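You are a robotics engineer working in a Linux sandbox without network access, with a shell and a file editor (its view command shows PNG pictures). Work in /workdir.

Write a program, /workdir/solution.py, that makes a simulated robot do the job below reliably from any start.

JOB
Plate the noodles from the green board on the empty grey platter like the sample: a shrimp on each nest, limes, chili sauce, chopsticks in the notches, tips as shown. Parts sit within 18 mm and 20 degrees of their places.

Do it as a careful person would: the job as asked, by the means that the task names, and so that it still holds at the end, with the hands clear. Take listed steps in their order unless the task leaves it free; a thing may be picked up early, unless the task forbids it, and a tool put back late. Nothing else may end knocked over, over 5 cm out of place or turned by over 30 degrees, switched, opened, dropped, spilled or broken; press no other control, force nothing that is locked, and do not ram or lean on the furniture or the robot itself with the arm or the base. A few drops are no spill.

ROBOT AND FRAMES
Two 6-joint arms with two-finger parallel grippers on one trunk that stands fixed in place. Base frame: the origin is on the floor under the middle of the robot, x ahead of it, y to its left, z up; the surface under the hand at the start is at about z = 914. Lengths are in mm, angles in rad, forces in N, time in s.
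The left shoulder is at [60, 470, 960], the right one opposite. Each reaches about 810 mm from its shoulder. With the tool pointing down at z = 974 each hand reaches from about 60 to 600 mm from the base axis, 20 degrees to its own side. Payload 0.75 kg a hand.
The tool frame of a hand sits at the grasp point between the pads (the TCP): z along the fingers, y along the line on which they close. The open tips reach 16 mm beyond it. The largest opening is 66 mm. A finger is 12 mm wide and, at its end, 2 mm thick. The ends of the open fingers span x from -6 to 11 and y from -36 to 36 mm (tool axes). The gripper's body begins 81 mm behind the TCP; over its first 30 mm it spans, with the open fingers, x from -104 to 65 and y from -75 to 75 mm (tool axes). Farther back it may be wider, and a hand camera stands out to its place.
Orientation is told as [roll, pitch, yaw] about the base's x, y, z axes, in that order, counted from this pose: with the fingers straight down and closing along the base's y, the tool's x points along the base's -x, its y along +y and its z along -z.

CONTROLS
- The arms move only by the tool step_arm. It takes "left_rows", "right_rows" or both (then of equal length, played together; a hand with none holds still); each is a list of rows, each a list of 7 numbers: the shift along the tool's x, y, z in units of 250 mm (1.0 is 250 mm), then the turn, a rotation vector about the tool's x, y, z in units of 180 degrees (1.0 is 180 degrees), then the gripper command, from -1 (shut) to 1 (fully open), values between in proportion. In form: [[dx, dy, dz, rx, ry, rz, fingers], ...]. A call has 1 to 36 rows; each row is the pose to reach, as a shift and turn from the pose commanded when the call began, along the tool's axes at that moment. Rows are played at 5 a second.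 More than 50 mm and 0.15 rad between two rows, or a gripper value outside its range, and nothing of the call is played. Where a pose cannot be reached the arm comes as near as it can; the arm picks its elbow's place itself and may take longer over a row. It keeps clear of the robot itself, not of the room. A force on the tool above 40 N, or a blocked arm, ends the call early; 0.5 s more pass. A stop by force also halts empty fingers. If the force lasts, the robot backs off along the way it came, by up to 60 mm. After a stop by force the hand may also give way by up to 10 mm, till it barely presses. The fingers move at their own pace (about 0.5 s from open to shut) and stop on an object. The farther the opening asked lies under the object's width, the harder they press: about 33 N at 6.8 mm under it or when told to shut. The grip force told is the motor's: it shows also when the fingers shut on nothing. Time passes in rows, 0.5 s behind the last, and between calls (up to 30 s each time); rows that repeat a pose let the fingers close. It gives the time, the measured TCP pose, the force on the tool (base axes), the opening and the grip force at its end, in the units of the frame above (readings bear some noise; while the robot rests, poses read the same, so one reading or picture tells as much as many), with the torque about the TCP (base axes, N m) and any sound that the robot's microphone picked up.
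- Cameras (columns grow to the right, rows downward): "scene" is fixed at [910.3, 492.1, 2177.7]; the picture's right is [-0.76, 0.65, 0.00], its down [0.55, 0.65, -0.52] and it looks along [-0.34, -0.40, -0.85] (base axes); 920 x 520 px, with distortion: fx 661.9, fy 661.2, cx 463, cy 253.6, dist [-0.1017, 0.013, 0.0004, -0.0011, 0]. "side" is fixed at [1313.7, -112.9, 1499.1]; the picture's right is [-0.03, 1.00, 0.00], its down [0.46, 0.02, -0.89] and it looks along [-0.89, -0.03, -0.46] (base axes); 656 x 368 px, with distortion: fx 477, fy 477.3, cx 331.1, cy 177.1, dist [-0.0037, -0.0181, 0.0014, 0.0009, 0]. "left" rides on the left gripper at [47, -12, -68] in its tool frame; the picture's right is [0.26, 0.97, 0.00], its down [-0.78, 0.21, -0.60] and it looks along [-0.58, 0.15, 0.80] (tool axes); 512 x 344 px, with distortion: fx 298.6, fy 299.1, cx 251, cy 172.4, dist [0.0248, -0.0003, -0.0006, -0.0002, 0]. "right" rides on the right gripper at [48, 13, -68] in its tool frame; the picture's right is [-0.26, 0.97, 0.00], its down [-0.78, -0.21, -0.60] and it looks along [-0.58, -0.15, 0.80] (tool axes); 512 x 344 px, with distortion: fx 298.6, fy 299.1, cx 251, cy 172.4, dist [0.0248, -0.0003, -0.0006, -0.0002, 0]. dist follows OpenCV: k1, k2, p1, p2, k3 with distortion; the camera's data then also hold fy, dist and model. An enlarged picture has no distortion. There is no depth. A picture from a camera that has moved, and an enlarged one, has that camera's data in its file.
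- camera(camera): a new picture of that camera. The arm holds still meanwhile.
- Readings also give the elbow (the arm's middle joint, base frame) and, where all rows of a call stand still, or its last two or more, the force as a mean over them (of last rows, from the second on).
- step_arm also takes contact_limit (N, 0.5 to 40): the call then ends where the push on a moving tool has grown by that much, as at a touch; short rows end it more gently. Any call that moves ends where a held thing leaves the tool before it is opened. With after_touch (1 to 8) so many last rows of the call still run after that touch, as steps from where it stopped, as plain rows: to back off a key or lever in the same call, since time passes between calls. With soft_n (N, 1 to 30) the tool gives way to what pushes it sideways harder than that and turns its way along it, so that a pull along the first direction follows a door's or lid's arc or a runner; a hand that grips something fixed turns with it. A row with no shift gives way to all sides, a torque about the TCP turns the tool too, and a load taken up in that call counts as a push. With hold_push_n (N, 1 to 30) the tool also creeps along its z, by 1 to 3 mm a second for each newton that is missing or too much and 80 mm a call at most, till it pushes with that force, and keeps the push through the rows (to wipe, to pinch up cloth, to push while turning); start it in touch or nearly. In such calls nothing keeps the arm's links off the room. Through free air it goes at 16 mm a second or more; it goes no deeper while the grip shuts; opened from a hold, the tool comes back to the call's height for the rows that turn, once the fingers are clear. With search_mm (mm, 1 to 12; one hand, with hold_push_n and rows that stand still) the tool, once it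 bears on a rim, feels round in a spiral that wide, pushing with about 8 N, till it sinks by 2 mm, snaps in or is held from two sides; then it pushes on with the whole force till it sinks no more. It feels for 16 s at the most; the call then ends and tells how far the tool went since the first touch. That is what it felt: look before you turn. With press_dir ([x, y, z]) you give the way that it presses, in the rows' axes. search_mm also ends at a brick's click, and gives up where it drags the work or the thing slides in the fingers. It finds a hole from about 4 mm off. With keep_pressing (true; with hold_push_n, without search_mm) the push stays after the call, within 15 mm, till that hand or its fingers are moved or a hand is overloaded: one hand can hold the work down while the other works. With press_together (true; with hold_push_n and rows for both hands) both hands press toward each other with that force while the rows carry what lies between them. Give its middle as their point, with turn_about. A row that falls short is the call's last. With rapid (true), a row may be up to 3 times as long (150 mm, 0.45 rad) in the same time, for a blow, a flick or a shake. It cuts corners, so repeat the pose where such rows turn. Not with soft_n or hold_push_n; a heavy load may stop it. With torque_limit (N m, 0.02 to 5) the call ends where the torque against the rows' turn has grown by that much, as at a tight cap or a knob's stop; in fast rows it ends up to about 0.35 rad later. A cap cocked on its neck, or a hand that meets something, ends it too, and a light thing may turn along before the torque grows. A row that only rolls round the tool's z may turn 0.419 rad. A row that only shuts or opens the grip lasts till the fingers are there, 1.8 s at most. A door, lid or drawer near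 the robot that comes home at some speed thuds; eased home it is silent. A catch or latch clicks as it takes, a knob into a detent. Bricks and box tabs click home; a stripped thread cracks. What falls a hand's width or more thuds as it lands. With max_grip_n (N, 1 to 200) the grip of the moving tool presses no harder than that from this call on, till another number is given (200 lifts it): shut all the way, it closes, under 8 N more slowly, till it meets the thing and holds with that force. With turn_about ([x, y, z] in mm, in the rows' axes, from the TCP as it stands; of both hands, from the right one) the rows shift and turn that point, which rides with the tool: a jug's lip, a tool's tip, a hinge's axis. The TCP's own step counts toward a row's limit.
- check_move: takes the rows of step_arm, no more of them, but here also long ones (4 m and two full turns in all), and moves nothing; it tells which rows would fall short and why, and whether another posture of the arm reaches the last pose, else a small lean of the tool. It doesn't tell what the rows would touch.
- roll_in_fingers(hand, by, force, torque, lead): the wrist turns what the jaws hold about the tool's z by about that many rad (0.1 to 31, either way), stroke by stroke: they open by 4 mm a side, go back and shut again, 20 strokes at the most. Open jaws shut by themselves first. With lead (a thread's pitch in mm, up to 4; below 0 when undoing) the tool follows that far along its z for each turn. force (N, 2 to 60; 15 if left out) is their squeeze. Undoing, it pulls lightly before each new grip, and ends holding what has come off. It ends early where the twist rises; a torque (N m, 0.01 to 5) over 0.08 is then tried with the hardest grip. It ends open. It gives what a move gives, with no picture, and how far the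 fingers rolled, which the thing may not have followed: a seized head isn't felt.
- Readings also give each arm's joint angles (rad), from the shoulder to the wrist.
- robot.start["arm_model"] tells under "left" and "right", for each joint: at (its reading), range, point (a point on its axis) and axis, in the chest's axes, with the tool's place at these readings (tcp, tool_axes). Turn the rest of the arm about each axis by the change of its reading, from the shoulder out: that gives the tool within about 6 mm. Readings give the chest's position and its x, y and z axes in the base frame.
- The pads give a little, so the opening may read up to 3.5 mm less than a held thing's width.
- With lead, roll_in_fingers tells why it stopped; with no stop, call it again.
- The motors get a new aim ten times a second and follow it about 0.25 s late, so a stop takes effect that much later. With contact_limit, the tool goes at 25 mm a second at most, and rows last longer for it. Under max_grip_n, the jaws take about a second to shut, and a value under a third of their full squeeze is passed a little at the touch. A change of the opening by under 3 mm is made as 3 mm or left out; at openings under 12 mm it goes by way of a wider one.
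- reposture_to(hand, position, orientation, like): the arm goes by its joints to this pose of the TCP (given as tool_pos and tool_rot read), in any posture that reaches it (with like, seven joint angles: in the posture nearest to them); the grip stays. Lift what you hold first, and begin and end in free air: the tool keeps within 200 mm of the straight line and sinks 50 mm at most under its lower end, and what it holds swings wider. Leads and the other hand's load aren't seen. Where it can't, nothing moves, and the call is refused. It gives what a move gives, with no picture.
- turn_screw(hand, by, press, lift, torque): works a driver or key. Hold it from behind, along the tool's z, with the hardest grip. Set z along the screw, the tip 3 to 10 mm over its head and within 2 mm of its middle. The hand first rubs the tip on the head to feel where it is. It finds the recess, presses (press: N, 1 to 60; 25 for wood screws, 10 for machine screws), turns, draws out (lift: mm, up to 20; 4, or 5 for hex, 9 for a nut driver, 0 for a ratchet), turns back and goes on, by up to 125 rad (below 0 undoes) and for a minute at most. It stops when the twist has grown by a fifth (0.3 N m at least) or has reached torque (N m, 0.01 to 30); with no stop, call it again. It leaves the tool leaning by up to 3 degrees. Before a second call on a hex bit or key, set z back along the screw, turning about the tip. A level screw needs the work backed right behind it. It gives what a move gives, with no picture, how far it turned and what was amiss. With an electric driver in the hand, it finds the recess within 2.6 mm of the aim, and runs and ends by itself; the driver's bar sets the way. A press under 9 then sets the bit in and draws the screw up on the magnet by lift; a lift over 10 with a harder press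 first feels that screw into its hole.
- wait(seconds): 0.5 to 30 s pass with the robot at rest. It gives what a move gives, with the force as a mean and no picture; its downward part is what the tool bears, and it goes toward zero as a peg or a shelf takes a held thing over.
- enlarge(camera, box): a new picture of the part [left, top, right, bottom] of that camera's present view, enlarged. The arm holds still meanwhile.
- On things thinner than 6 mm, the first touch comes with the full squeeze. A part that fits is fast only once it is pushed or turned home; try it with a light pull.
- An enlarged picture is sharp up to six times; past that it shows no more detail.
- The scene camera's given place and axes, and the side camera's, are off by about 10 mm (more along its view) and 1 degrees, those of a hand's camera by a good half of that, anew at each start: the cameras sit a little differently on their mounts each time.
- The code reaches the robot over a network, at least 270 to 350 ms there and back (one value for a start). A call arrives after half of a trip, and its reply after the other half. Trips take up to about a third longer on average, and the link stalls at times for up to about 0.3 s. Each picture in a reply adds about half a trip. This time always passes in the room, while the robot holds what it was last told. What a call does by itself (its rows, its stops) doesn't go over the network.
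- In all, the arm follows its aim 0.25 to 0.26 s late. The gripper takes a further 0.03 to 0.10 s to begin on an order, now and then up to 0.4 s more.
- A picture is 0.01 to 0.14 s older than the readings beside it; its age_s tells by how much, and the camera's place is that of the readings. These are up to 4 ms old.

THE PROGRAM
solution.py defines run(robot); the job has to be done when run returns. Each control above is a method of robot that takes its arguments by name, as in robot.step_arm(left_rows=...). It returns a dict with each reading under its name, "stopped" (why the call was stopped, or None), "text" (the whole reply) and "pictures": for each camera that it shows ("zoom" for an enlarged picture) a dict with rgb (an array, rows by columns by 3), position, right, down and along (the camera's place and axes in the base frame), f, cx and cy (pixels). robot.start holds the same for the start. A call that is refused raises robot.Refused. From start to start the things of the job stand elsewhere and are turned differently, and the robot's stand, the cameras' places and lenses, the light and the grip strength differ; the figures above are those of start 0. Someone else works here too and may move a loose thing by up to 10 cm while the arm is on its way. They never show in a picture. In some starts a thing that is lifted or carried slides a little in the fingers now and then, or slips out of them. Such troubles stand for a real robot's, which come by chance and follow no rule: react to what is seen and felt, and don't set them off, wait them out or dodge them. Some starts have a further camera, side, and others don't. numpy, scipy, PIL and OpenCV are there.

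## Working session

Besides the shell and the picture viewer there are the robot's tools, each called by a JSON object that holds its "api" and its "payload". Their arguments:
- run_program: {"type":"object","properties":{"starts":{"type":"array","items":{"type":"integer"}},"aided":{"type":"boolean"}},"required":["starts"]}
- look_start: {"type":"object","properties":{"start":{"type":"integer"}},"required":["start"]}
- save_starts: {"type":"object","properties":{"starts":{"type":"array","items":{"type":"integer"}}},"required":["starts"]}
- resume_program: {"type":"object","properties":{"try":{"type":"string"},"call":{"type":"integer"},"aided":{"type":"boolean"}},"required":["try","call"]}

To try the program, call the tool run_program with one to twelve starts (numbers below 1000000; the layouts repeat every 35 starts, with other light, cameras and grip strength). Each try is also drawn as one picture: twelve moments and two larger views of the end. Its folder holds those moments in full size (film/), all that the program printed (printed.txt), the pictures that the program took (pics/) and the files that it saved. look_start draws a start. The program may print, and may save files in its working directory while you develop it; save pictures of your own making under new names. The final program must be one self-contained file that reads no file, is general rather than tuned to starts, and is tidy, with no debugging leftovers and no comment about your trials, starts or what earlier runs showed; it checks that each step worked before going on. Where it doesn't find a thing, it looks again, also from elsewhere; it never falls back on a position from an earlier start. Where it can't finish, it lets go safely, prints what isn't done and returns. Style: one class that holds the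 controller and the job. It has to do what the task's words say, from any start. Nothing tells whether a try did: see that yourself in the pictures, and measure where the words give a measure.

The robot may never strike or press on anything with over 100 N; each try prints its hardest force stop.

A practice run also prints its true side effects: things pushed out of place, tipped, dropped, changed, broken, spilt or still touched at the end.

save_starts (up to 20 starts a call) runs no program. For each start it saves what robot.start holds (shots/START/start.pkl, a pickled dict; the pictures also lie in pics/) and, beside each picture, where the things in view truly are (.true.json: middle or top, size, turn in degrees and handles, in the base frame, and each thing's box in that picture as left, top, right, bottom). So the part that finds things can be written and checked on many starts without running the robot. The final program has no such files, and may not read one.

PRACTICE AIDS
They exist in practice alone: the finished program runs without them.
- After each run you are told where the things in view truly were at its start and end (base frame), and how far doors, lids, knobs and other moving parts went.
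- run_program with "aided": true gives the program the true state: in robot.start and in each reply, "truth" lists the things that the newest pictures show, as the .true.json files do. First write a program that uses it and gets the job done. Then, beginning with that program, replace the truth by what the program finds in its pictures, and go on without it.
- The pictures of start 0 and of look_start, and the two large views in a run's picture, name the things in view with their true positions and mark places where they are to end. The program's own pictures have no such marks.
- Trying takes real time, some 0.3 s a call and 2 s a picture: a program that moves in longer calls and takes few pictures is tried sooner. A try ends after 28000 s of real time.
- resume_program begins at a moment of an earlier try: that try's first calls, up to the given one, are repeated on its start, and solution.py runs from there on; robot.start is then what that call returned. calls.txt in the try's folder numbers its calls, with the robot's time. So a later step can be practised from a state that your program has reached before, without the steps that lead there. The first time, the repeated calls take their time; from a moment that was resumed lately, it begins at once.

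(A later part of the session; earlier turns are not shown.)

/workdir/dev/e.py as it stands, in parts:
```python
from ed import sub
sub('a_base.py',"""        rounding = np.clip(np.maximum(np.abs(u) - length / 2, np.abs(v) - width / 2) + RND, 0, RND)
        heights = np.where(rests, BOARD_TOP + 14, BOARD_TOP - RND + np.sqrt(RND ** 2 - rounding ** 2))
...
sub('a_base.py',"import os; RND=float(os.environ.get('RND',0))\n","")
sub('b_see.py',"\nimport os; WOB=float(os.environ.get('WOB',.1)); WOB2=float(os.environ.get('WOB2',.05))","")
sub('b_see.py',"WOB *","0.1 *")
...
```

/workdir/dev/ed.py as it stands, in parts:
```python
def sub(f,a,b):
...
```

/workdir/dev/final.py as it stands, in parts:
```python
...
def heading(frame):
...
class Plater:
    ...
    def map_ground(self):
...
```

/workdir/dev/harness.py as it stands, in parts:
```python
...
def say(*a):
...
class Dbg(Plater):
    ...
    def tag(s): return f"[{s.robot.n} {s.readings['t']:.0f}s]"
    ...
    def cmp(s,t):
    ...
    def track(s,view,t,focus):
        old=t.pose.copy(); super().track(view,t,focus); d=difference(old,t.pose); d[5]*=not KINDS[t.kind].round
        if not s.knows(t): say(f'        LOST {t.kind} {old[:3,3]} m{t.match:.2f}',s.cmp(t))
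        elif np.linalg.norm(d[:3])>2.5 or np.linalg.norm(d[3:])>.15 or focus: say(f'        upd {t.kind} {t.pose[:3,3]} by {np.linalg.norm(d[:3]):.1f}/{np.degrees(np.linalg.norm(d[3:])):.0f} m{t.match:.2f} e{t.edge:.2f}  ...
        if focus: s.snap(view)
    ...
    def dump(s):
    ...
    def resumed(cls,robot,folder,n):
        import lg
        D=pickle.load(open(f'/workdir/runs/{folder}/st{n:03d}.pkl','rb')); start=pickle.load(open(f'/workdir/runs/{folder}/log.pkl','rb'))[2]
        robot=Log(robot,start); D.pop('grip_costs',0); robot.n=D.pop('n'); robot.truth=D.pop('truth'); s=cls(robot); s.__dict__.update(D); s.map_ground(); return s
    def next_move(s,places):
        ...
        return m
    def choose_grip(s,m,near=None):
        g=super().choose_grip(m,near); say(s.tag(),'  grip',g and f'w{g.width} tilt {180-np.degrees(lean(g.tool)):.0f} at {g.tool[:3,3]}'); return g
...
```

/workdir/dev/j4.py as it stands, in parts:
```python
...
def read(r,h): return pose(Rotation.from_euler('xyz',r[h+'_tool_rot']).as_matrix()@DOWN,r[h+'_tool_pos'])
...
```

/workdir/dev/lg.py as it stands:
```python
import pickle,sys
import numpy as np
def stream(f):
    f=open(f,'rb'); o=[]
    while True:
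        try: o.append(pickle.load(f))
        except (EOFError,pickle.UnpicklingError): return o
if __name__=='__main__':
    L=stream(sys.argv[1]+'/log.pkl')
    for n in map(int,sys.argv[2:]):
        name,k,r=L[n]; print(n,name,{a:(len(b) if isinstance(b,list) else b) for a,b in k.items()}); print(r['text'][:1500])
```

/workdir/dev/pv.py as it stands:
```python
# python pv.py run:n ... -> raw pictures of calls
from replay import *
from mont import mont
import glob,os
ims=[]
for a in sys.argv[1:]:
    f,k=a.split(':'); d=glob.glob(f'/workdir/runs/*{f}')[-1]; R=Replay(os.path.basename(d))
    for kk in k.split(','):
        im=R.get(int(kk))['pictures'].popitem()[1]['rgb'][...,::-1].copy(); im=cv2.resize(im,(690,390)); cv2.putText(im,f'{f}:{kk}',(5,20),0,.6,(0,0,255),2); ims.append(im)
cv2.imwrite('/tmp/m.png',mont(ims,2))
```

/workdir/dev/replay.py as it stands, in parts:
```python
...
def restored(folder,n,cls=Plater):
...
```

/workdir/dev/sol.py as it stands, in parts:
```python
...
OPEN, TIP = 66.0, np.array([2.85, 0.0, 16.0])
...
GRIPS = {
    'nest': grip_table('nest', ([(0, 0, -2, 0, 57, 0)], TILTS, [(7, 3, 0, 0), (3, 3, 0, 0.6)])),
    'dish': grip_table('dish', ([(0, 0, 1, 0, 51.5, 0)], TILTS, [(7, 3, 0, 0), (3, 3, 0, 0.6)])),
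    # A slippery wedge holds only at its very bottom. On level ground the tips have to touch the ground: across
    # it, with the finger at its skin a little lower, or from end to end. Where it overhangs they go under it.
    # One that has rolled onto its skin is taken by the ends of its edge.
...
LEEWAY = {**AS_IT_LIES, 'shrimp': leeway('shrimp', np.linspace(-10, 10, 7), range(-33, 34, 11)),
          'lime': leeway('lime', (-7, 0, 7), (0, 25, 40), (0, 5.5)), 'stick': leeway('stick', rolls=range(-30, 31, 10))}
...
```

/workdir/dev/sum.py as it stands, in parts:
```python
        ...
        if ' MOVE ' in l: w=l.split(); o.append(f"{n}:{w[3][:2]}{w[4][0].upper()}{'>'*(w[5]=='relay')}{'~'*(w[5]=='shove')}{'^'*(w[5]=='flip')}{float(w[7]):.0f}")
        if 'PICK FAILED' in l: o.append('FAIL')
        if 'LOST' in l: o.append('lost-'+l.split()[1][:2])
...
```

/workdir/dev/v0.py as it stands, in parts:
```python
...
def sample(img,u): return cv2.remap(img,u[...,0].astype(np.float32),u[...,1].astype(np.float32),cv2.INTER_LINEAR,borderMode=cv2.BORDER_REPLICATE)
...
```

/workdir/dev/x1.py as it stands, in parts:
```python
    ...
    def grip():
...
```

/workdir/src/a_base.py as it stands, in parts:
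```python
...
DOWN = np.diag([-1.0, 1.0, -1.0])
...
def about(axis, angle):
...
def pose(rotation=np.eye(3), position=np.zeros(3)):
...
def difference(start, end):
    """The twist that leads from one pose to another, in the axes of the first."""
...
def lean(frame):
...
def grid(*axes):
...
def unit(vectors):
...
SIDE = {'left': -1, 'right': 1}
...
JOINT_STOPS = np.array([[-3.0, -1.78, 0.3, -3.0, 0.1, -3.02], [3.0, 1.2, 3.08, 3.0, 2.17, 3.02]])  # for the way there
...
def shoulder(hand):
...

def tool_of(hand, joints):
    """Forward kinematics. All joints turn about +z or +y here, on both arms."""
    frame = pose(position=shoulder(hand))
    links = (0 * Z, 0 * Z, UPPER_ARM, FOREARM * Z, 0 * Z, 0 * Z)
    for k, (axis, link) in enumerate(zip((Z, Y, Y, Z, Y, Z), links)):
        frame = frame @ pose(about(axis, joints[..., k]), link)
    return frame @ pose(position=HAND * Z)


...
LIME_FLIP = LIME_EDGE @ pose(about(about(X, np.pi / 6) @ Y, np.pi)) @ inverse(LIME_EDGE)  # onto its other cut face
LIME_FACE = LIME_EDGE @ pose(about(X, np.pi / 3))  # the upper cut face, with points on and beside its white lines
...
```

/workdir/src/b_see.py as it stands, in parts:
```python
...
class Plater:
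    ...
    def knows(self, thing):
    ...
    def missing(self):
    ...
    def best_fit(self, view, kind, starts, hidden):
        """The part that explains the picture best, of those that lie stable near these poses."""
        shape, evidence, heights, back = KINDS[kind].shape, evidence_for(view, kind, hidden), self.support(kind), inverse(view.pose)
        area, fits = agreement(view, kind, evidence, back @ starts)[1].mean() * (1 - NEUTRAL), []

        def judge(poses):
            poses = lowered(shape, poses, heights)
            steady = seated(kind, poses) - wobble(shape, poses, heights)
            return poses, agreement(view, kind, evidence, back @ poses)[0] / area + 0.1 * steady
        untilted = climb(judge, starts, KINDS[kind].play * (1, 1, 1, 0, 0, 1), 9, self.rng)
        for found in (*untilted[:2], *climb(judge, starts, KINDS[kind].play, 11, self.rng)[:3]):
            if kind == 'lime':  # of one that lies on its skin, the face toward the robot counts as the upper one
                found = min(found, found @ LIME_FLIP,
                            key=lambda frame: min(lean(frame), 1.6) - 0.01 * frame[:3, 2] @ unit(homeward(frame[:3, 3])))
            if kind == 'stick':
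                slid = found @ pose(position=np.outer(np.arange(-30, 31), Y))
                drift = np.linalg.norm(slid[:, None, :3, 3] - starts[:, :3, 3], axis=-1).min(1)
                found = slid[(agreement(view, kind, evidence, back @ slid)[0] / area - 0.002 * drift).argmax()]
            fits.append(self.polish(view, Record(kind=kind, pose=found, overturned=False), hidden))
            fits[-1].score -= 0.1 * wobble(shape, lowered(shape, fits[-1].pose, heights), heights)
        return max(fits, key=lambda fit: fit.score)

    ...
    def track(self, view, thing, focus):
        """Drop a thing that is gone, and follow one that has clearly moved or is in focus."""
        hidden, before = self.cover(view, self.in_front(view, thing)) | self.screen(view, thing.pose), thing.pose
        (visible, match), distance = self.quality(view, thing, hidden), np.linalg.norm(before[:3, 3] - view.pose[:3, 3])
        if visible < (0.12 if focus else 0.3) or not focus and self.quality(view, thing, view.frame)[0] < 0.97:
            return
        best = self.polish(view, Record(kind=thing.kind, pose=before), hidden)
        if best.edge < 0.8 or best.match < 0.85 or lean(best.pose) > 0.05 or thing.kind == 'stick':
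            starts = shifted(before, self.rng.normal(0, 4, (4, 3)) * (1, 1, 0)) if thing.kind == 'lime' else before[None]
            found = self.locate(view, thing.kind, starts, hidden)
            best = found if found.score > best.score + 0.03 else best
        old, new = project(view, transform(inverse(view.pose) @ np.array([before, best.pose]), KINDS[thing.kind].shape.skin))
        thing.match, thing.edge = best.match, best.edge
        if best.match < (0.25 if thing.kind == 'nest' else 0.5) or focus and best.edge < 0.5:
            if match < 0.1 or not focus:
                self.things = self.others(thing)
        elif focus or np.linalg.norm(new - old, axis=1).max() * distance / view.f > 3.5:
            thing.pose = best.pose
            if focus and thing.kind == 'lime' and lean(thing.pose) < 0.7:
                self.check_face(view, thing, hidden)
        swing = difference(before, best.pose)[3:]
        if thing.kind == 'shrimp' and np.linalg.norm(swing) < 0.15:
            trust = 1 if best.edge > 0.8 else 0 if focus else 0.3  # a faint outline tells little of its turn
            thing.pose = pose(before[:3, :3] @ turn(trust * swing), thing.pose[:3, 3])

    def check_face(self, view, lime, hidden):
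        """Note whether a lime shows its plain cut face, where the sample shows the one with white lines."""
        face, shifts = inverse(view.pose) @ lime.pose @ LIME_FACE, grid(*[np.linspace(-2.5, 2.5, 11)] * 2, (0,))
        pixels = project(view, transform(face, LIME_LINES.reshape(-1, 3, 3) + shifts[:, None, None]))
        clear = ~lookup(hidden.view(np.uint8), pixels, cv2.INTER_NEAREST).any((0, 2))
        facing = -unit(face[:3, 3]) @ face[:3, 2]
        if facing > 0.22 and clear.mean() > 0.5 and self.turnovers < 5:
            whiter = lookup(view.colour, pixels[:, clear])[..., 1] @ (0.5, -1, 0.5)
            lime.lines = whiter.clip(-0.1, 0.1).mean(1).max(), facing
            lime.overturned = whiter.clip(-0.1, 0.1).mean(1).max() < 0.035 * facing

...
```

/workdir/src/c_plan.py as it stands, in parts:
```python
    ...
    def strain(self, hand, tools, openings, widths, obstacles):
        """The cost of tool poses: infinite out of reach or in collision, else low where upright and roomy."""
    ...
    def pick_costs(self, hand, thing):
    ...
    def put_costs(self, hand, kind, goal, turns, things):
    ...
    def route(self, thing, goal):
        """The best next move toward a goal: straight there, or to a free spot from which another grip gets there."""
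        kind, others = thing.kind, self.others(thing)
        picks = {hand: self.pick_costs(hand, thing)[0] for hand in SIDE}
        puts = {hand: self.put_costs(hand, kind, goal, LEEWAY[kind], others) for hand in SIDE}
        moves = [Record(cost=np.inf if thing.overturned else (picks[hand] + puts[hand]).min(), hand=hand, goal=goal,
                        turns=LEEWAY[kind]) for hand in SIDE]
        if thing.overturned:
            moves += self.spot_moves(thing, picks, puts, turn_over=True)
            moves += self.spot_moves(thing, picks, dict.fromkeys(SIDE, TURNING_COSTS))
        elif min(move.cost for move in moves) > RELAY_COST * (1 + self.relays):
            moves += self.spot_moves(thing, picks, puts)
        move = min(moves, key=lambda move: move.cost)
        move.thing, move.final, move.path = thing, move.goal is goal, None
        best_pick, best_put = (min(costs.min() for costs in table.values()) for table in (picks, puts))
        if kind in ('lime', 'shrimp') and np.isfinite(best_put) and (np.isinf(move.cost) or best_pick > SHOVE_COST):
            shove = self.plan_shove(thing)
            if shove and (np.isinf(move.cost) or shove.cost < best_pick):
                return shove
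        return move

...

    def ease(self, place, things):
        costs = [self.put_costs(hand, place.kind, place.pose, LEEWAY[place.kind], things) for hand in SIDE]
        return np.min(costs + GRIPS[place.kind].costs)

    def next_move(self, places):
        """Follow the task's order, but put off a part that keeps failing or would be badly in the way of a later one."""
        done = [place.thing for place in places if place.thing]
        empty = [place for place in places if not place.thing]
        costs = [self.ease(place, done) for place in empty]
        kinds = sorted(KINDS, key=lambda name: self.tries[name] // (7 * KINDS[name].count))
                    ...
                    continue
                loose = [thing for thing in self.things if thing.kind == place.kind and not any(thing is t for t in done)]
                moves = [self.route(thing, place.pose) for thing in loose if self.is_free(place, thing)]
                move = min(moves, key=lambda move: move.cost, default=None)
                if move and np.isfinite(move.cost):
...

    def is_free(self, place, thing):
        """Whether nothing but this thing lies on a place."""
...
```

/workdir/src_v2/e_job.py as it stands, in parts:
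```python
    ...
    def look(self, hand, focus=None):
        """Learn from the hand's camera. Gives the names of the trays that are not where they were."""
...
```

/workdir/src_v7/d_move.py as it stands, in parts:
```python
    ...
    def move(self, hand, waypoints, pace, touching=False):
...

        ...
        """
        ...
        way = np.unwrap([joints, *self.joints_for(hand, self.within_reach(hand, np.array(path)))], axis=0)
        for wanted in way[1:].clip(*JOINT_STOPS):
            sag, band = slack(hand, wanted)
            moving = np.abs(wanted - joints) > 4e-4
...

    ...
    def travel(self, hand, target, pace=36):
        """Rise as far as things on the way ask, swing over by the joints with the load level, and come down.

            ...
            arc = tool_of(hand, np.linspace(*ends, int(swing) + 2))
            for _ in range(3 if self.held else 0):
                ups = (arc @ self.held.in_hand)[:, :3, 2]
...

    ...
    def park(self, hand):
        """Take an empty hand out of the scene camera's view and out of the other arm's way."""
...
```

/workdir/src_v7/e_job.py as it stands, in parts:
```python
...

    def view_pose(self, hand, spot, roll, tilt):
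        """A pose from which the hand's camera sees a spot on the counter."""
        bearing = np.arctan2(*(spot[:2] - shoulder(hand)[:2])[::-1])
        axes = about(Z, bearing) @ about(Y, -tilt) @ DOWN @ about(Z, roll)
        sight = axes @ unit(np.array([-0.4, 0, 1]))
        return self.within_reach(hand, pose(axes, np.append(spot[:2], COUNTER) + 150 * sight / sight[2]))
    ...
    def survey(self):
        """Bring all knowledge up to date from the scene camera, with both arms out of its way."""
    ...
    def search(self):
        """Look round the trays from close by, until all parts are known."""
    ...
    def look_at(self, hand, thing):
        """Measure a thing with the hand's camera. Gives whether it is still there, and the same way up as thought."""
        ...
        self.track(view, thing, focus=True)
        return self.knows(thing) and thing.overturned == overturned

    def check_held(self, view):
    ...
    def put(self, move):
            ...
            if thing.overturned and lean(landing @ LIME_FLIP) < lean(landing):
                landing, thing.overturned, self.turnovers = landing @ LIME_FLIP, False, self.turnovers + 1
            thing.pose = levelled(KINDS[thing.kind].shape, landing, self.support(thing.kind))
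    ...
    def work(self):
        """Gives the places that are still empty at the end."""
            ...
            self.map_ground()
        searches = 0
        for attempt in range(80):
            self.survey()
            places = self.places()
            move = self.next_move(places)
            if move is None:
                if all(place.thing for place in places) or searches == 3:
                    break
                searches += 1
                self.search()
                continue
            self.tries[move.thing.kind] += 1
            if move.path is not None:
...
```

View /tmp/m.png

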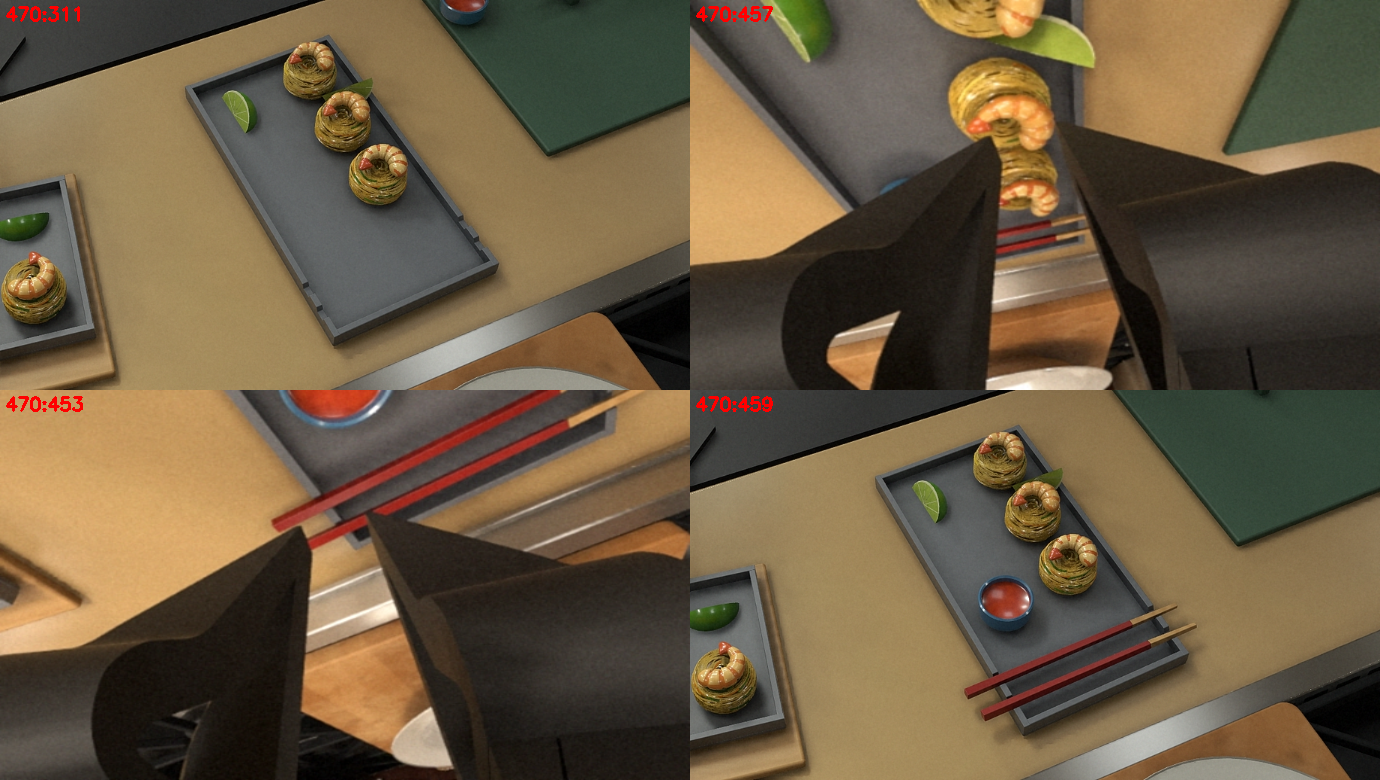

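```bash
cd /workdir/dev; export OMP_NUM_THREADS=1; cp -r ../src ../src_v8; python - <<'E'
from ed import sub
# 1 unknown face, close inspection
sub('b_see.py',"Record(kind=kind, pose=found, overturned=False)","Record(kind=kind, pose=found, overturned=None)")
sub('b_see.py',"""            thing.pose = best.pose
            if focus and thing.kind == 'lime' and lean(thing.pose) < 0.7:
                self.check_face(view, thing, hidden)
        swing = difference(before, best.pose)[3:]
""","""            thing.pose, thing.overturned = best.pose, thing.overturned if np.linalg.norm(swing) < 1 else None
            if focus and thing.kind == 'lime' and lean(thing.pose) < 0.7:
                self.check_face(view, thing, hidden)
""")
sub('b_see.py',"""        thing.match, thing.edge = best.match, best.edge
""","""        swing = difference(before, best.pose)[3:]
        thing.match, thing.edge = best.match, best.edge
""")
sub('b_see.py',"best = found if found.score > best.score + 0.03 else best","best = found if found.score > best.score + (0.03 if focus else 0.15) else best")
sub('b_see.py',"""        \"\"\"Note whether a lime shows its plain cut face, where the sample shows the one with white lines.\"\"\"""",
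 """        \"\"\"Note whether a lime shows its plain cut face, not the lined one of the sample. (None: not seen yet.)\"\"\"""")
sub('b_see.py',"clear.mean() > 0.5 and self.turnovers < 5:","clear.mean() > 0.5:")
sub('b_see.py',"mean(1).max() < 0.035 * facing","mean(1).max() < 0.035 * facing and self.turnovers < 5")
sub('e_job.py',"""    def view_pose(self, hand, spot, roll, tilt):
        \"\"\"A pose from which the hand's camera sees a spot on the counter.\"\"\"
        bearing = np.arctan2(*(spot[:2] - shoulder(hand)[:2])[::-1])
        axes = about(Z, bearing) @ about(Y, -tilt) @ DOWN @ about(Z, roll)
""","""    def view_pose(self, hand, spot, roll, tilt):
        \"\"\"A pose from which the hand's camera sees a spot on the counter.\"\"\"
        axes = pointing(hand, spot, roll, tilt)
""")
sub('a_base.py',"""def tool_of(hand, joints):""","""def pointing(hand, spot, roll, tilt):
    \"\"\"The axes of a tool over a spot that tilts away from its shoulder.\"\"\"
    bearing = np.arctan2(*(spot[:2] - shoulder(hand)[:2])[::-1])
    return about(Z, bearing) @ about(Y, -tilt) @ DOWN @ about(Z, roll)


def tool_of(hand, joints):""")
sub('e_job.py',"""        return self.knows(thing) and thing.overturned == overturned
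""","""        return self.knows(thing) and bool(thing.overturned) == bool(overturned)

    def inspect(self, thing):
        \"\"\"Take a close look at a thing, if a hand gets there; at a lime from the side of its upper face.\"\"\"
        middle, obstacles, looks = thing.pose[:3, 3], self.obstacles(self.things), []
        normal = (thing.pose @ LIME_FACE)[:3, 2] if thing.kind == 'lime' else Z
        for hand in SIDE:
            axes = pointing(hand, middle, *grid(np.linspace(-2.8, 2.8, 15), (0, 0.3, 0.6, 0.85)).T)
            tools = pose(axes, middle - axes @ (-5, 0, 62))
            facing = unit((tools @ self.mount[hand])[:, :3, 3] - middle) @ normal
            costs = self.strain(hand, tools, OPEN, OPEN, obstacles) - 10 * np.minimum(facing, 0.8) + self.rng.random(len(tools))
            looks.append((costs.min(), hand, tools[costs.argmin()]))
        cost, hand, tool = min(looks, key=lambda look: look[0])
        if np.isfinite(cost):
            self.grip[hand] = 1.0
            if self.travel(hand, tool):
                self.look_at(hand, thing)
            self.park(hand)
""")
sub('e_job.py',"landing @ LIME_FLIP, False, self.turnovers + 1","landing @ LIME_FLIP, None, self.turnovers + 1")
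# 2 wrist winding
sub('d_move.py',"""        for wanted in way[1:].clip(*JOINT_STOPS):
""","""        if np.abs(way - way.clip(*JOINT_STOPS)).max() > 0.6:  # the wrist would wind up
            return False
        for wanted in way[1:].clip(*JOINT_STOPS):
""")
sub('d_move.py',"for _ in range(3 if self.held else 0):","for _ in range(3 if self.held and attempt == 0 else 0):")
# 3 rescue
sub('c_plan.py',"""        \"\"\"The best next move toward a goal: straight there, or to a free spot from which another grip gets there.\"\"\"
        kind, others = thing.kind, self.others(thing)
        picks = {hand: self.pick_costs(hand, thing)[0] for hand in SIDE}
        puts = {hand: self.put_costs(hand, kind, goal, LEEWAY[kind], others) for hand in SIDE}
        moves = [Record(cost=np.inf if thing.overturned else (picks[hand] + puts[hand]).min(), hand=hand, goal=goal,
                        turns=LEEWAY[kind]) for hand in SIDE]
""","""        \"\"\"The best next move toward a goal: straight there, or to a free spot from which another grip gets there.

        With no goal, the thing is just set aside.
        \"\"\"
        kind, others, aside = thing.kind, self.others(thing), goal is None
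        picks = {hand: self.pick_costs(hand, thing)[0] for hand in SIDE}
        puts = {hand: GRIPS[kind].costs if aside else self.put_costs(hand, kind, goal, LEEWAY[kind], others) for hand in SIDE}
        moves = [Record(cost=np.inf if aside or thing.overturned else (picks[hand] + puts[hand]).min(), hand=hand, goal=goal,
                        turns=LEEWAY[kind]) for hand in SIDE]
""")
sub('c_plan.py',"""    def is_free(self, place, thing):""","""    def rescue(self, spot):
        \"\"\"A move that sets the thing at this spot aside or, if it is hemmed in, a neighbour (upper ones first). Or None.\"\"\"
        near = [thing for thing in self.things if np.linalg.norm(thing.pose[:2, 3] - spot[:2]) < 75]
        if not any(np.linalg.norm(thing.pose[:3, 3] - spot) < 15 for thing in near):
            return None
        near.sort(key=lambda thing: np.linalg.norm(thing.pose[:2, 3] - spot[:2]) - thing.pose[2, 3] / 2)
        return next((move for move in (self.route(thing, None) for thing in near) if np.isfinite(move.cost)), None)

    def is_free(self, place, thing):""")
sub('c_plan.py',"""                loose = [thing for thing in self.things if thing.kind == place.kind and not any(thing is t for t in done)]
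                moves = [self.route(thing, place.pose) for thing in loose if self.is_free(place, thing)]
""","""                moves = [self.route(thing, place.pose) for thing in self.loose(places)
                         if thing.kind == place.kind and self.is_free(place, thing)]
""")
sub('c_plan.py',"""    def ease(self, place, things):""","""    def loose(self, places):
        return [thing for thing in self.things if not any(thing is place.thing for place in places)]

    def ease(self, place, things):""")
sub('e_job.py',"""        searches = 0
        for attempt in range(80):
            self.survey()
            places = self.places()
            move = self.next_move(places)
            if move is None:
                if all(place.thing for place in places) or searches == 3:
                    break
                searches += 1
                self.search()
                continue
""","""        stalls, unfound, stuck = 0, [], None
        for attempt in range(90):
            self.survey()
            if set(self.missing()) - set(unfound):
                self.search()
            for thing in self.things:
                if thing.kind == 'lime' and thing.overturned is None and lean(thing.pose) < 0.7:
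                    self.inspect(thing)
            places, unfound = self.places(), self.missing()
            move = None if stuck is None else self.rescue(stuck)
            if move is None:
                move, stuck = self.next_move(places), None
            if move is None:
                if all(place.thing for place in places) or stalls == 3:
                    break
                stalls, unfound = stalls + 1, []
                for thing in self.loose(places)[:1]:
                    self.inspect(thing)
                    stuck = thing.pose[:3, 3]
                continue
""")
E
./mk.sh; cat rp.py | head -30; cat replay.py | head -40
```

```text
# python rp.py run n_state n_end show,show,... -> replays from a dumped state, overlays to /tmp/m.png
import os,sys,glob; 
from replay import *
import harness
from mont import mont
class Stop(Exception): pass
def replay(f,n,end,show,cls=Dbg,out=sys.stdout):
    d=os.path.basename(sorted(glob.glob(f'/workdir/runs/*{f}'))[-1]); os.chdir('/tmp'); harness.OUT=out
    s=restored(d,n,cls); s.dump=lambda:None; ims={}
    D=pickle.load(open(f'/workdir/runs/{d}/st{n:03d}.pkl','rb'))
    if 'grip_costs' in D and all(len(v)==len(GRIPS[k].costs) for k,v in D['grip_costs'].items()): s.grip_costs=D['grip_costs']
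    def snap(v):
        if s.robot.n in show: im=cv2.resize(viz.draw(s,v),(600,400)); cv2.putText(im,str(s.robot.n),(5,20),0,.6,(0,0,255),2); ims[s.robot.n]=im
        if s.robot.n>=end: raise Stop
    s.snap=snap
    try:
        while 1:
            m=s.next_move(s.places()); s.tries[m.thing.kind]+=1
            if m.path is not None: s.shove(m)
            elif s.pick(m): s.put(m); s.relays=0 if m.final else s.relays+1
            s.survey()
    except (Stop,AssertionError) as e: print(repr(e))
    if ims: cv2.imwrite('/tmp/m.png',mont(list(ims.values()),2 if len(ims)<5 else 3))
    return s
if __name__=='__main__': replay(sys.argv[1],int(sys.argv[2]),int(sys.argv[3]),list(map(int,sys.argv[4].split(','))),out=open('/tmp/rp.txt','w'))
"""feeds logged replies to the program"""
from harness import *
import lg
class Replay:
    class Refused(Exception): pass
    def __init__(s,folder):
        s.L=lg.stream(f'/workdir/runs/{folder}/log.pkl'); s.start=s.L[0][2]; s.n=0; s.truth=s.start.get('truth'); s.t0=time.time()
    def get(s,n):
        r=dict(s.L[n][2]); r['pictures']={c:dict(p,rgb=cv2.imdecode(p['rgb'],1)) for c,p in r['pictures'].items()}
        if r['pictures']: s.truth=r.get('truth')
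        return r
    def __getattr__(s,name):
        def f(**k):
            s.n+=1; assert s.L[s.n][0]==name,(s.n,name,s.L[s.n][0]); return s.get(s.n)
        return f
def fix(s,folder):
    if hasattr(s,'white'):
        import glob; W=pickle.load(open(min(glob.glob(f'/workdir/runs/{folder}/st*.pkl')),'rb'))['white']; s.whites={c:[w]*7 for c,w in W.items()}
def restored(folder,n,cls=Plater):
    R=Replay(folder); D=pickle.load(open(f'/workdir/runs/{folder}/st{n:03d}.pkl','rb')); D.pop('grip_costs',0); R.n=D.pop('n'); R.truth=D.pop('truth'); s=cls(R); s.__dict__.update(D); fix(s,folder); s.map_ground(); return s
def view_at(s,n):
    R=s.robot; k=n
    while R.L[k][0] in('camera','enlarge'): k-=1
    s.readings=R.L[k][2]; R.n=n-1; name,a,_=R.L[n]
    return s.picture(a['camera'],None if name=='camera' else np.array([[400,0,914.],[500,100,914]]))
```

```bash
cd /workdir/dev; export OMP_NUM_THREADS=1; python - <<'E'
from ed import sub
sub('e_job.py',"move = None if stuck is None else self.rescue(stuck)","move = None if stuck is None or self.relays > 7 else self.rescue(stuck)")
s=open('harness.py').read()
s=s.replace("""    def choose_grip(s,m,near=None):""","""    def rescue(s,spot):
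        s.dump(); m=super().rescue(spot)
        if m: say(s.tag(),'MOVE',m.thing.kind,m.hand,'shove' if m.path is not None else 'relay',f'cost {m.cost:.1f}',m.thing.pose[:3,3],f'lean {np.degrees(lean(m.thing.pose)):.0f}','->',(m.goal if m.path is None else m.path[-1])[:3,3],s.cmp(m.thing),'RESCUE')
        return m
    def inspect(s,t): say(s.tag(),'INSPECT',t.kind,t.pose[:3,3]); super().inspect(t)
    def search(s): say(s.tag(),'SEARCH',s.missing()); super().search()
    def choose_grip(s,m,near=None):""").replace("'OVERTURNED'*int(t.overturned)","'OVERTURNED'*int(bool(t.overturned))")
s+='''
def resume(robot,folder,n):
    try:
        P=Dbg.resumed(robot,folder,n); P.calibrate=lambda:True; P.notch_vote=abs(P.notch_vote); P.dump=lambda:None; e=P.work(); print('empty:',[p.kind for p in e or []]); say('END',[p.kind for p in e or []])
    except Exception: say(traceback.format_exc()); print(traceback.format_exc()[-600:])
'''
open('harness.py','w').write(s)
s=open('sum.py').read()
s=s.replace("        if 'PICK FAILED'","        if 'RESCUE' in l: o[-1]+='!'\n        if 'INSPECT' in l: o.append('i')\n        if 'SEARCH' in l: o.append('SEARCH')\n        if 'OVERTURNED' in l: o.append('OVER')\n        if 'PICK FAILED'")
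open('sum.py','w').write(s)
E
./mk.sh; cat > t1.py <<'E'
from replay import *
import harness; harness.OUT=sys.stdout
s=restored('031_start470',464,Dbg); s.dump=lambda:None
pl=s.places(); th=s.loose(pl)[0]; spot=th.pose[:3,3]
for k in range(8):
    m=s.rescue(spot)
    if not m or m.path is not None: break
    m.thing.pose=m.goal; s.relays+=1
E
cd /tmp; PYTHONPATH=/workdir/dev python /workdir/dev/t1.py | cut -c1-170; cat > /workdir/solution.py <<'E'
import sys; sys.path.insert(0,'/workdir/dev')
import harness
def run(robot): harness.resume(robot,'031_start470',316)
E
```

```text
Traceback (most recent call last):
  File "/workdir/dev/t1.py", line 1, in <module>
    from replay import *
  File "/workdir/dev/replay.py", line 2, in <module>
    from harness import *
  File "/workdir/dev/harness.py", line 3, in <module>
    from sol import *
  File "/workdir/dev/sol.py", line 11, in <module>
    import cv2
ModuleNotFoundError: No module named 'cv2'
```

```bash
cd /workdir/dev; export OMP_NUM_THREADS=1; python t1.py | cut -c1-170
```

```text
[464 1166s] MOVE shrimp right relay cost 2.8 [ 442.5 -118.3  957.6] lean 0 -> [360.  -30.  921.6] err [-1.2  0.1  0.6] yaw -0 tilt 0/0 RESCUE
[464 1166s] MOVE shrimp right relay cost 5.9 [ 367.3 -119.8  957.6] lean 0 -> [330.   15.  921.6] err [-1.4  0.6  0.6] yaw -2 tilt 0/0 RESCUE
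[464 1166s] MOVE nest right relay cost 6.8 [ 442.7 -121.6  935. ] lean 0 -> [435. -30. 929.] err [ 0.1 -0.2 -0. ] yaw 0 tilt 0/0 RESCUE
[464 1166s] MOVE nest right relay cost 9.0 [ 368.5 -123.1  935. ] lean 0 -> [345.  90. 939.] err [ 0.8 -1.7 -0. ] yaw 0 tilt 0/0 RESCUE
[464 1166s] MOVE lime right relay cost 20.3 [405.1 -93.7 931. ] lean 110 -> [ 390.  -135.   930.4] err [-4.6  0.7  1. ] yaw 178 tilt 110/125 RESCUE
```

{"api": "resume_program", "payload": {"try": "031_start470", "call": 316, "aided": true}}

```text
start 470: the program ran to its end; ended at 1709 s after 349 calls; force stops 0; side effects: none; picture: runs/032_start470/film.png
truly, at the start (base frame, mm): oblong platter middle [487.0, -157.0, 923.0], turned 2.0 degrees; noodle nest middle [528.0, 358.0, 939.0], turned 2.0 degrees; noodle nest middle [561.0, 238.0, 936.0], turned 40.0 degrees; noodle nest middle [502.0, 150.0, 939.0], turned -89.0 degrees; jumbo shrimp middle [424.0, 181.0, 931.0], turned -147.0 degrees; jumbo shrimp middle [423.0, 255.0, 931.0], turned -19.0 degrees; jumbo shrimp middle [493.0, 41.0, 927.0], turned 172.0 degrees; lime wedge middle [500.0, 94.0, 934.0], turned 1.0 degrees; lime wedge middle [425.0, 96.0, 934.0], turned 1.0 degrees; chili sauce dish middle [345.0, 75.0, 935.0], turned 100.0 degrees; red chopstick middle [368.0, 254.0, 942.0], turned -179.0 degrees; red chopstick middle [332.0, 254.0, 942.0], turned -179.0 degrees; garnish board middle [423.0, 220.0, 926.0], turned -89.0 degrees
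truly, at the end (base frame, mm): oblong platter middle [487.0, -157.0, 923.0], turned 2.0 degrees; noodle nest middle [444.0, -123.0, 935.0], turned -42.0 degrees; noodle nest middle [370.0, -127.0, 935.0], turned -7.0 degrees; noodle nest middle [514.0, -121.0, 935.0], turned -148.0 degrees; jumbo shrimp middle [518.0, -119.0, 957.0], turned 23.0 degrees; jumbo shrimp middle [371.0, -124.0, 957.0], turned 22.0 degrees; jumbo shrimp middle [446.0, -122.0, 957.0], turned 24.0 degrees; lime wedge middle [449.0, -199.0, 930.0], turned 3.0 degrees; lime wedge middle [377.0, -202.0, 930.0], turned 3.0 degrees; chili sauce dish middle [527.0, -194.0, 931.0], turned -6.0 degrees; red chopstick middle [596.0, -157.0, 931.0], turned 2.0 degrees; red chopstick middle [622.0, -154.0, 931.0], turned 2.0 degrees; sample dish middle [460.0, -568.0, 966.0], turned -98.0 degrees
empty: []
```

```bash
cd /workdir/dev; python sum.py 032; python dr.py 032 | cut -c1-200; grep -h "INSPECT\|SEARCH\|RESCUE\| lime \[.*m[01]\." ../runs/032_start470/dbg.txt | cut -c1-150
```

```text
032_start470 SEARCH 347:diR1 366:stL>6 385:stR2 406:stL>6 424:stR2 WRONG i 447:shR>4! 465:shR>5! 485:neR>7! 503:liR~9! 517:shR0 534:liR>13 OVER 551:neR0 570:shR1 590:liL>23 OVER OVER 614:liR^17 i 641:liR0 END [] | xxxxxxxxxxx 1706s] real 662s
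[322 821s] SEARCH ['lime']
        NEW lime [402.6 -95.2 930.2] m0.79 e0.80 err [-7.1 -0.9  0.2] yaw 176 tilt 114/124
[442 1132s] INSPECT lime [402.  -95.2 930.2]
        upd lime [402.3 -94.4 931.7] by 1.8/6 m0.97 e1.00 err [-7.   0.1  1.7] yaw 179 tilt 110/125
[447 1152s] MOVE shrimp right relay cost 4.4 [ 367.  -119.9  957.6] lean 0 -> [360.  -30.  921.6] err [-1.4  0.6  0.6] yaw -1 tilt 0/0 RESCUE
[465 1199s] MOVE shrimp right relay cost 4.9 [ 442.3 -118.5  957.6] lean 0 -> [330.   75.  931.6] err [-1.2  0.1  0.6] yaw -1 tilt 0/0 RESCUE
        upd lime [405.3 -92.7 932. ] by 3.2/10 m0.86 e0.88 err [-4.4  1.9  2. ] yaw 172 tilt 105/125
[485 1251s] MOVE nest right relay cost 6.8 [ 368.5 -123.2  935. ] lean 0 -> [435. -30. 929.] err [ 0.8 -1.6 -0. ] yaw 0 tilt 0/0 RESCUE
[503 1292s] MOVE lime right shove cost 8.6 [405.1 -92.6 932. ] lean 105 -> [ 364.3 -129.4  944.5] err [-4.4  2.   2. ] yaw 172 tilt 105/127 RESCUE
        upd lime [404.2 -92.8 930.3] by 2.1/7 m0.82 e0.73 err [-5.6  1.7  0.3] yaw 179 tilt 106/127
        NEW lime [ 376.6 -120.   928.4] m0.94 e0.95 err [-7.2 -3.6  0.4] yaw -180 tilt 119/109
        upd lime [ 376.3 -120.   926.5] by 1.9/1 m0.97 e0.98 err [-7.4 -3.5 -1.5] yaw 180 tilt 119/109
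        upd lime [354.1 -24.2 924.4] by 7.5/2 m0.84 e0.79 err [-2.7  1.6  5.4] yaw -179 tilt 0/120 lines [0.005, 0.73] OVERTURNED
        upd lime [354.4 -24.3 924.4] by 0.3/1 m0.87 e0.82 err [-2.5  1.3  5.4] yaw -180 tilt 0/120 lines [0.005, 0.778] OVERTURNED
        upd lime [345.3  74.  934.4] by 1.5/2 m0.89 e0.91 err [-0.4  3.8  5.4] yaw 180 tilt 0/120 lines [0.012, 0.767] OVERTURNED
        upd lime [345.5  75.1 934.4] by 1.4/0 m0.93 e1.00 err [-0.2  4.6  5.4] yaw 179 tilt 0/120
        upd lime [325.  -25.3 924.4] by 6.3/1 m0.72 e0.75 err [-0.6  0.   0.4] yaw -0 tilt 0/0
[636 1629s] INSPECT lime [324.9 -25.1 924.4]
        upd lime [324.8 -25.8 924.4] by 0.5/0 m0.85 e0.76 err [-0.9 -0.3  0.4] yaw -0 tilt 0/0 lines [0.1, 0.713] 
        upd lime [325.2 -26.4 924.4] by 0.6/0 m0.76 e0.96 err [-0.4 -0.7  0.4] yaw -0 tilt 0/0
        upd lime [ 447.7 -198.9  930.4] by 0.1/1 m0.91 e1.00 err [ 0.1 -1.4  0.4] yaw 0 tilt 0/0
```

View /workdir/runs/032_start470/film.png

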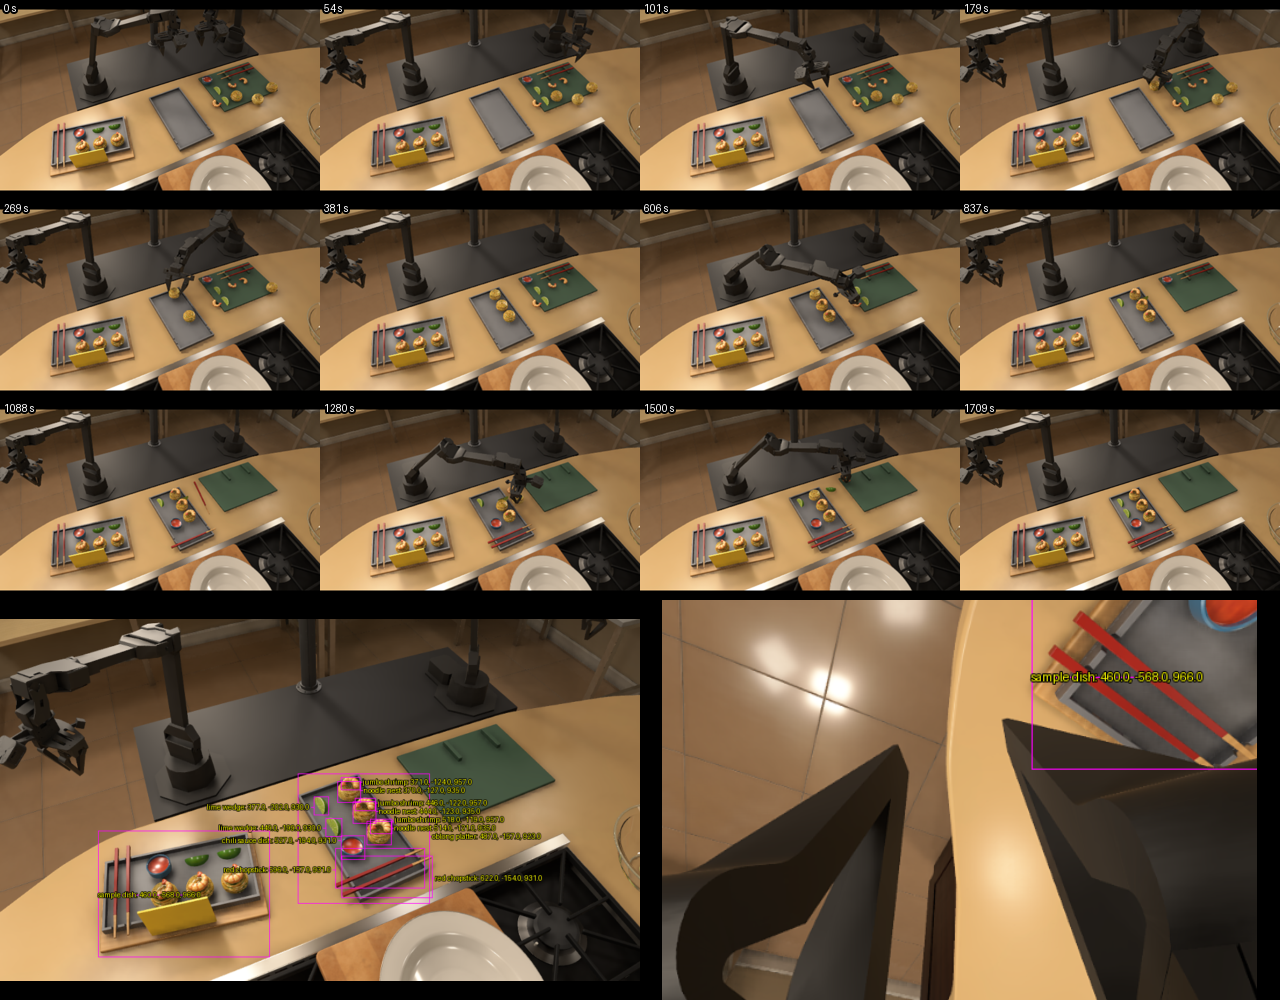

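```bash
cd /workdir/dev; python sum.py 027_start401; ls ../runs/027_start401/st*.pkl | sed 's/.*st//;s/.pkl//' | paste -sd' '; grep -h "NEW shrimp\|upd shrimp" ../runs/027_start401/dbg.txt | tail -12 | cut -c1-140
```

```text
027_start401 cal True vote -3.4 40:neL>7 59:neR5 82:neL>4 100:neR2 123:neL>3 141:neR0 159:shL>13 177:shR10 DROP@186 193:shL>8 WRONG 213:shR5 232:shL>4 251:shR1 273:liL>12 295:liR11 321:liL5 342:diL2 360:stL2 380:stL2 END ['shrimp'] | xxxxx-xxxxx 984s] real 1158s
040 059 082 100 123 141 159 177 193 213 232 251 273 295 321 342 360 380 400 402 404 406
        upd shrimp [405.4  75.4 921.6] by 0.8/0 m0.83 e0.62 err [0.8 1.1 0.6] yaw -1 tilt 0/0
        upd shrimp [405.4  74.9 921.6] by 0.0/0 m0.86 e0.33 err [0.8 0.9 0.6] yaw -6 tilt 0/0
        NEW shrimp [627.4 -69.7 957.6] m0.87 e0.60 err [ 1.2 -0.6  0.6] yaw -8 tilt 0/0
        upd shrimp [469.7 248.5 931.6] by 0.8/0 m0.90 e0.94 err [-0.3  1.8  0.6] yaw 0 tilt 0/0
        upd shrimp [404.2  44.4 921.6] by 0.9/0 m0.92 e0.73 err [-0.5  1.2  0.6] yaw -1 tilt 0/0
        upd shrimp [404.4  44.5 921.6] by 0.0/0 m1.01 e0.46 err [-0.5  1.5  0.6] yaw -2 tilt 0/0
        upd shrimp [575.1 -96.4 957.6] by 0.0/0 m0.76 e0.40 err [-0.7 -1.2  0.6] yaw -4 tilt 0/0
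        upd shrimp [577.9 258.7 931.6] by 1.2/0 m0.86 e0.70 err [-0.5  0.8  0.6] yaw 1 tilt 0/0
        upd shrimp [404.2  44.6 921.6] by 1.0/0 m0.85 e0.63 err [0.3 1.5 0.6] yaw -0 tilt 0/0
        upd shrimp [404.   42.7 921.6] by 2.5/0 m0.94 e0.52 err [ 0.1 -0.6  0.6] yaw -0 tilt 0/0
        upd shrimp [ 506.8 -114.5  957.6] by 0.9/0 m0.78 e0.64 err [0.4 0.1 0.6] yaw 0 tilt 0/0
        upd shrimp [578.1 -95.3 957.6] by 3.7/4 m0.92 e0.60 err [2.9 0.  0.6] yaw -1 tilt 0/0
```

```bash
cd /workdir/dev; export OMP_NUM_THREADS=1; python - <<'E'
s=open('harness.py').read()
s=s.replace("s.__dict__.update(D); s.map_ground(); return s","s.__dict__.update(D); s.map_ground(); [t.__dict__.setdefault('overturned',False) for t in s.things]; return s")
open('harness.py','w').write(s)
E
cat > t1.py <<'E'
from replay import *
import harness; harness.OUT=sys.stdout
s=restored('027_start401',400,Dbg); s.dump=lambda:None; [t.__dict__.setdefault('overturned',False) for t in s.things]
pl=s.places(); th=s.loose(pl)[0]; spot=th.pose[:3,3]; print([(p.kind,p.pose[:3,3],np.degrees(heading(p.pose))) for p in pl[:4]],np.degrees(heading(th.pose)))
for k in range(8):
    m=s.rescue(spot)
    if not m or m.path is not None: break
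    m.thing.pose=m.goal; s.relays+=1
E
python t1.py | cut -c1-270; python pv.py 401:399
```

```text
[('nest', array([ 506.1, -113.2,  935. ]), np.float64(-164.72233717117086)), ('nest', array([575.7, -94.8, 935. ]), np.float64(-164.72233717117086)), ('nest', array([640.4, -79.5, 935. ]), np.float64(-164.72233717117086)), ('shrimp', array([ 506.3, -114.2,  957.6]), np.
[400 984s] MOVE shrimp right relay cost 6.7 [578.4 -94.5 957.6] lean 0 -> [405.   60.  921.6] err [2.9 0.3 0.6] yaw 0 tilt 0/0 RESCUE
[400 984s] MOVE nest right relay cost 9.0 [573.9 -96.4 935. ] lean 0 -> [480.  75. 929.] err [ 0.4  0.4 -0. ] yaw 0 tilt 0/0 RESCUE
[400 984s] MOVE nest right relay cost 12.6 [640.1 -78.7 935. ] lean 0 -> [390. 150. 939.] err [ 0.7  1.  -0. ] yaw 0 tilt 0/0 RESCUE
[400 984s] MOVE lime left shove cost 25.6 [618.1  -5.1 930.4] lean 0 -> [623.1  23.6 951. ] err [-1.3  0.7  0.4] yaw -1 tilt 0/0 RESCUE
```

View /tmp/m.png

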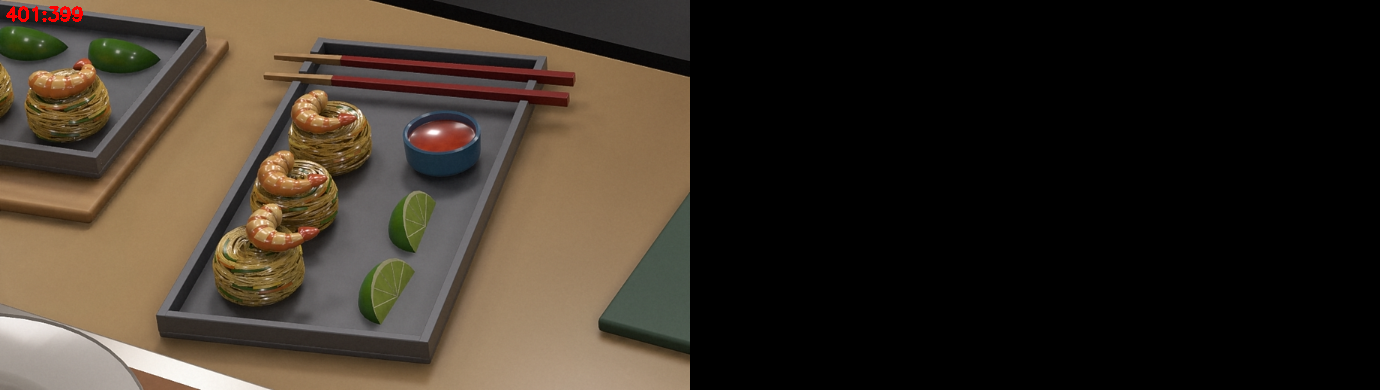

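```bash
cat > /workdir/solution.py <<'E'
import sys; sys.path.insert(0,'/workdir/dev')
import harness
def run(robot): harness.resume(robot,'027_start401',400)
E
```

```text
(no output)
```

{"api": "resume_program", "payload": {"try": "027_start401", "call": 400, "aided": true}}

```text
start 401: the program ran to its end; ended at 1715 s after 265 calls; force stops 0; side effects: none; picture: runs/033_start401/film.png
truly, at the start (base frame, mm): oblong platter middle [526.0, -71.0, 923.0], turned -165.0 degrees; noodle nest middle [457.0, 482.0, 935.0], turned -115.0 degrees; noodle nest middle [562.0, 340.0, 939.0], turned -76.0 degrees; noodle nest middle [547.0, 175.0, 939.0], turned -2.0 degrees; jumbo shrimp middle [457.0, 406.0, 931.0], turned -88.0 degrees; jumbo shrimp middle [471.0, 246.0, 931.0], turned 6.0 degrees; jumbo shrimp middle [579.0, 257.0, 931.0], turned 116.0 degrees; lime wedge middle [536.0, 403.0, 934.0], turned -176.0 degrees; lime wedge middle [464.0, 172.0, 934.0], turned 2.0 degrees; chili sauce dish middle [373.0, 169.0, 935.0], turned -155.0 degrees; red chopstick middle [405.0, 329.0, 942.0], turned -178.0 degrees; red chopstick middle [369.0, 328.0, 942.0], turned -178.0 degrees
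truly, at the end (base frame, mm): oblong platter middle [526.0, -71.0, 923.0], turned -165.0 degrees; noodle nest middle [504.0, -114.0, 935.0], turned 82.0 degrees; noodle nest middle [572.0, -101.0, 935.0], turned -177.0 degrees; noodle nest middle [637.0, -83.0, 935.0], turned 14.0 degrees; jumbo shrimp middle [572.0, -67.0, 927.0], turned -27.0 degrees; jumbo shrimp middle [638.0, -82.0, 957.0], turned -135.0 degrees; jumbo shrimp middle [506.0, -115.0, 957.0], turned -145.0 degrees; lime wedge middle [546.0, -26.0, 930.0], turned -165.0 degrees; lime wedge middle [619.0, -7.0, 930.0], turned -172.0 degrees; chili sauce dish middle [476.0, -43.0, 931.0], turned -164.0 degrees; red chopstick middle [396.0, -106.0, 931.0], turned -165.0 degrees; red chopstick middle [421.0, -98.0, 931.0], turned -165.0 degrees
empty: ['shrimp']
```

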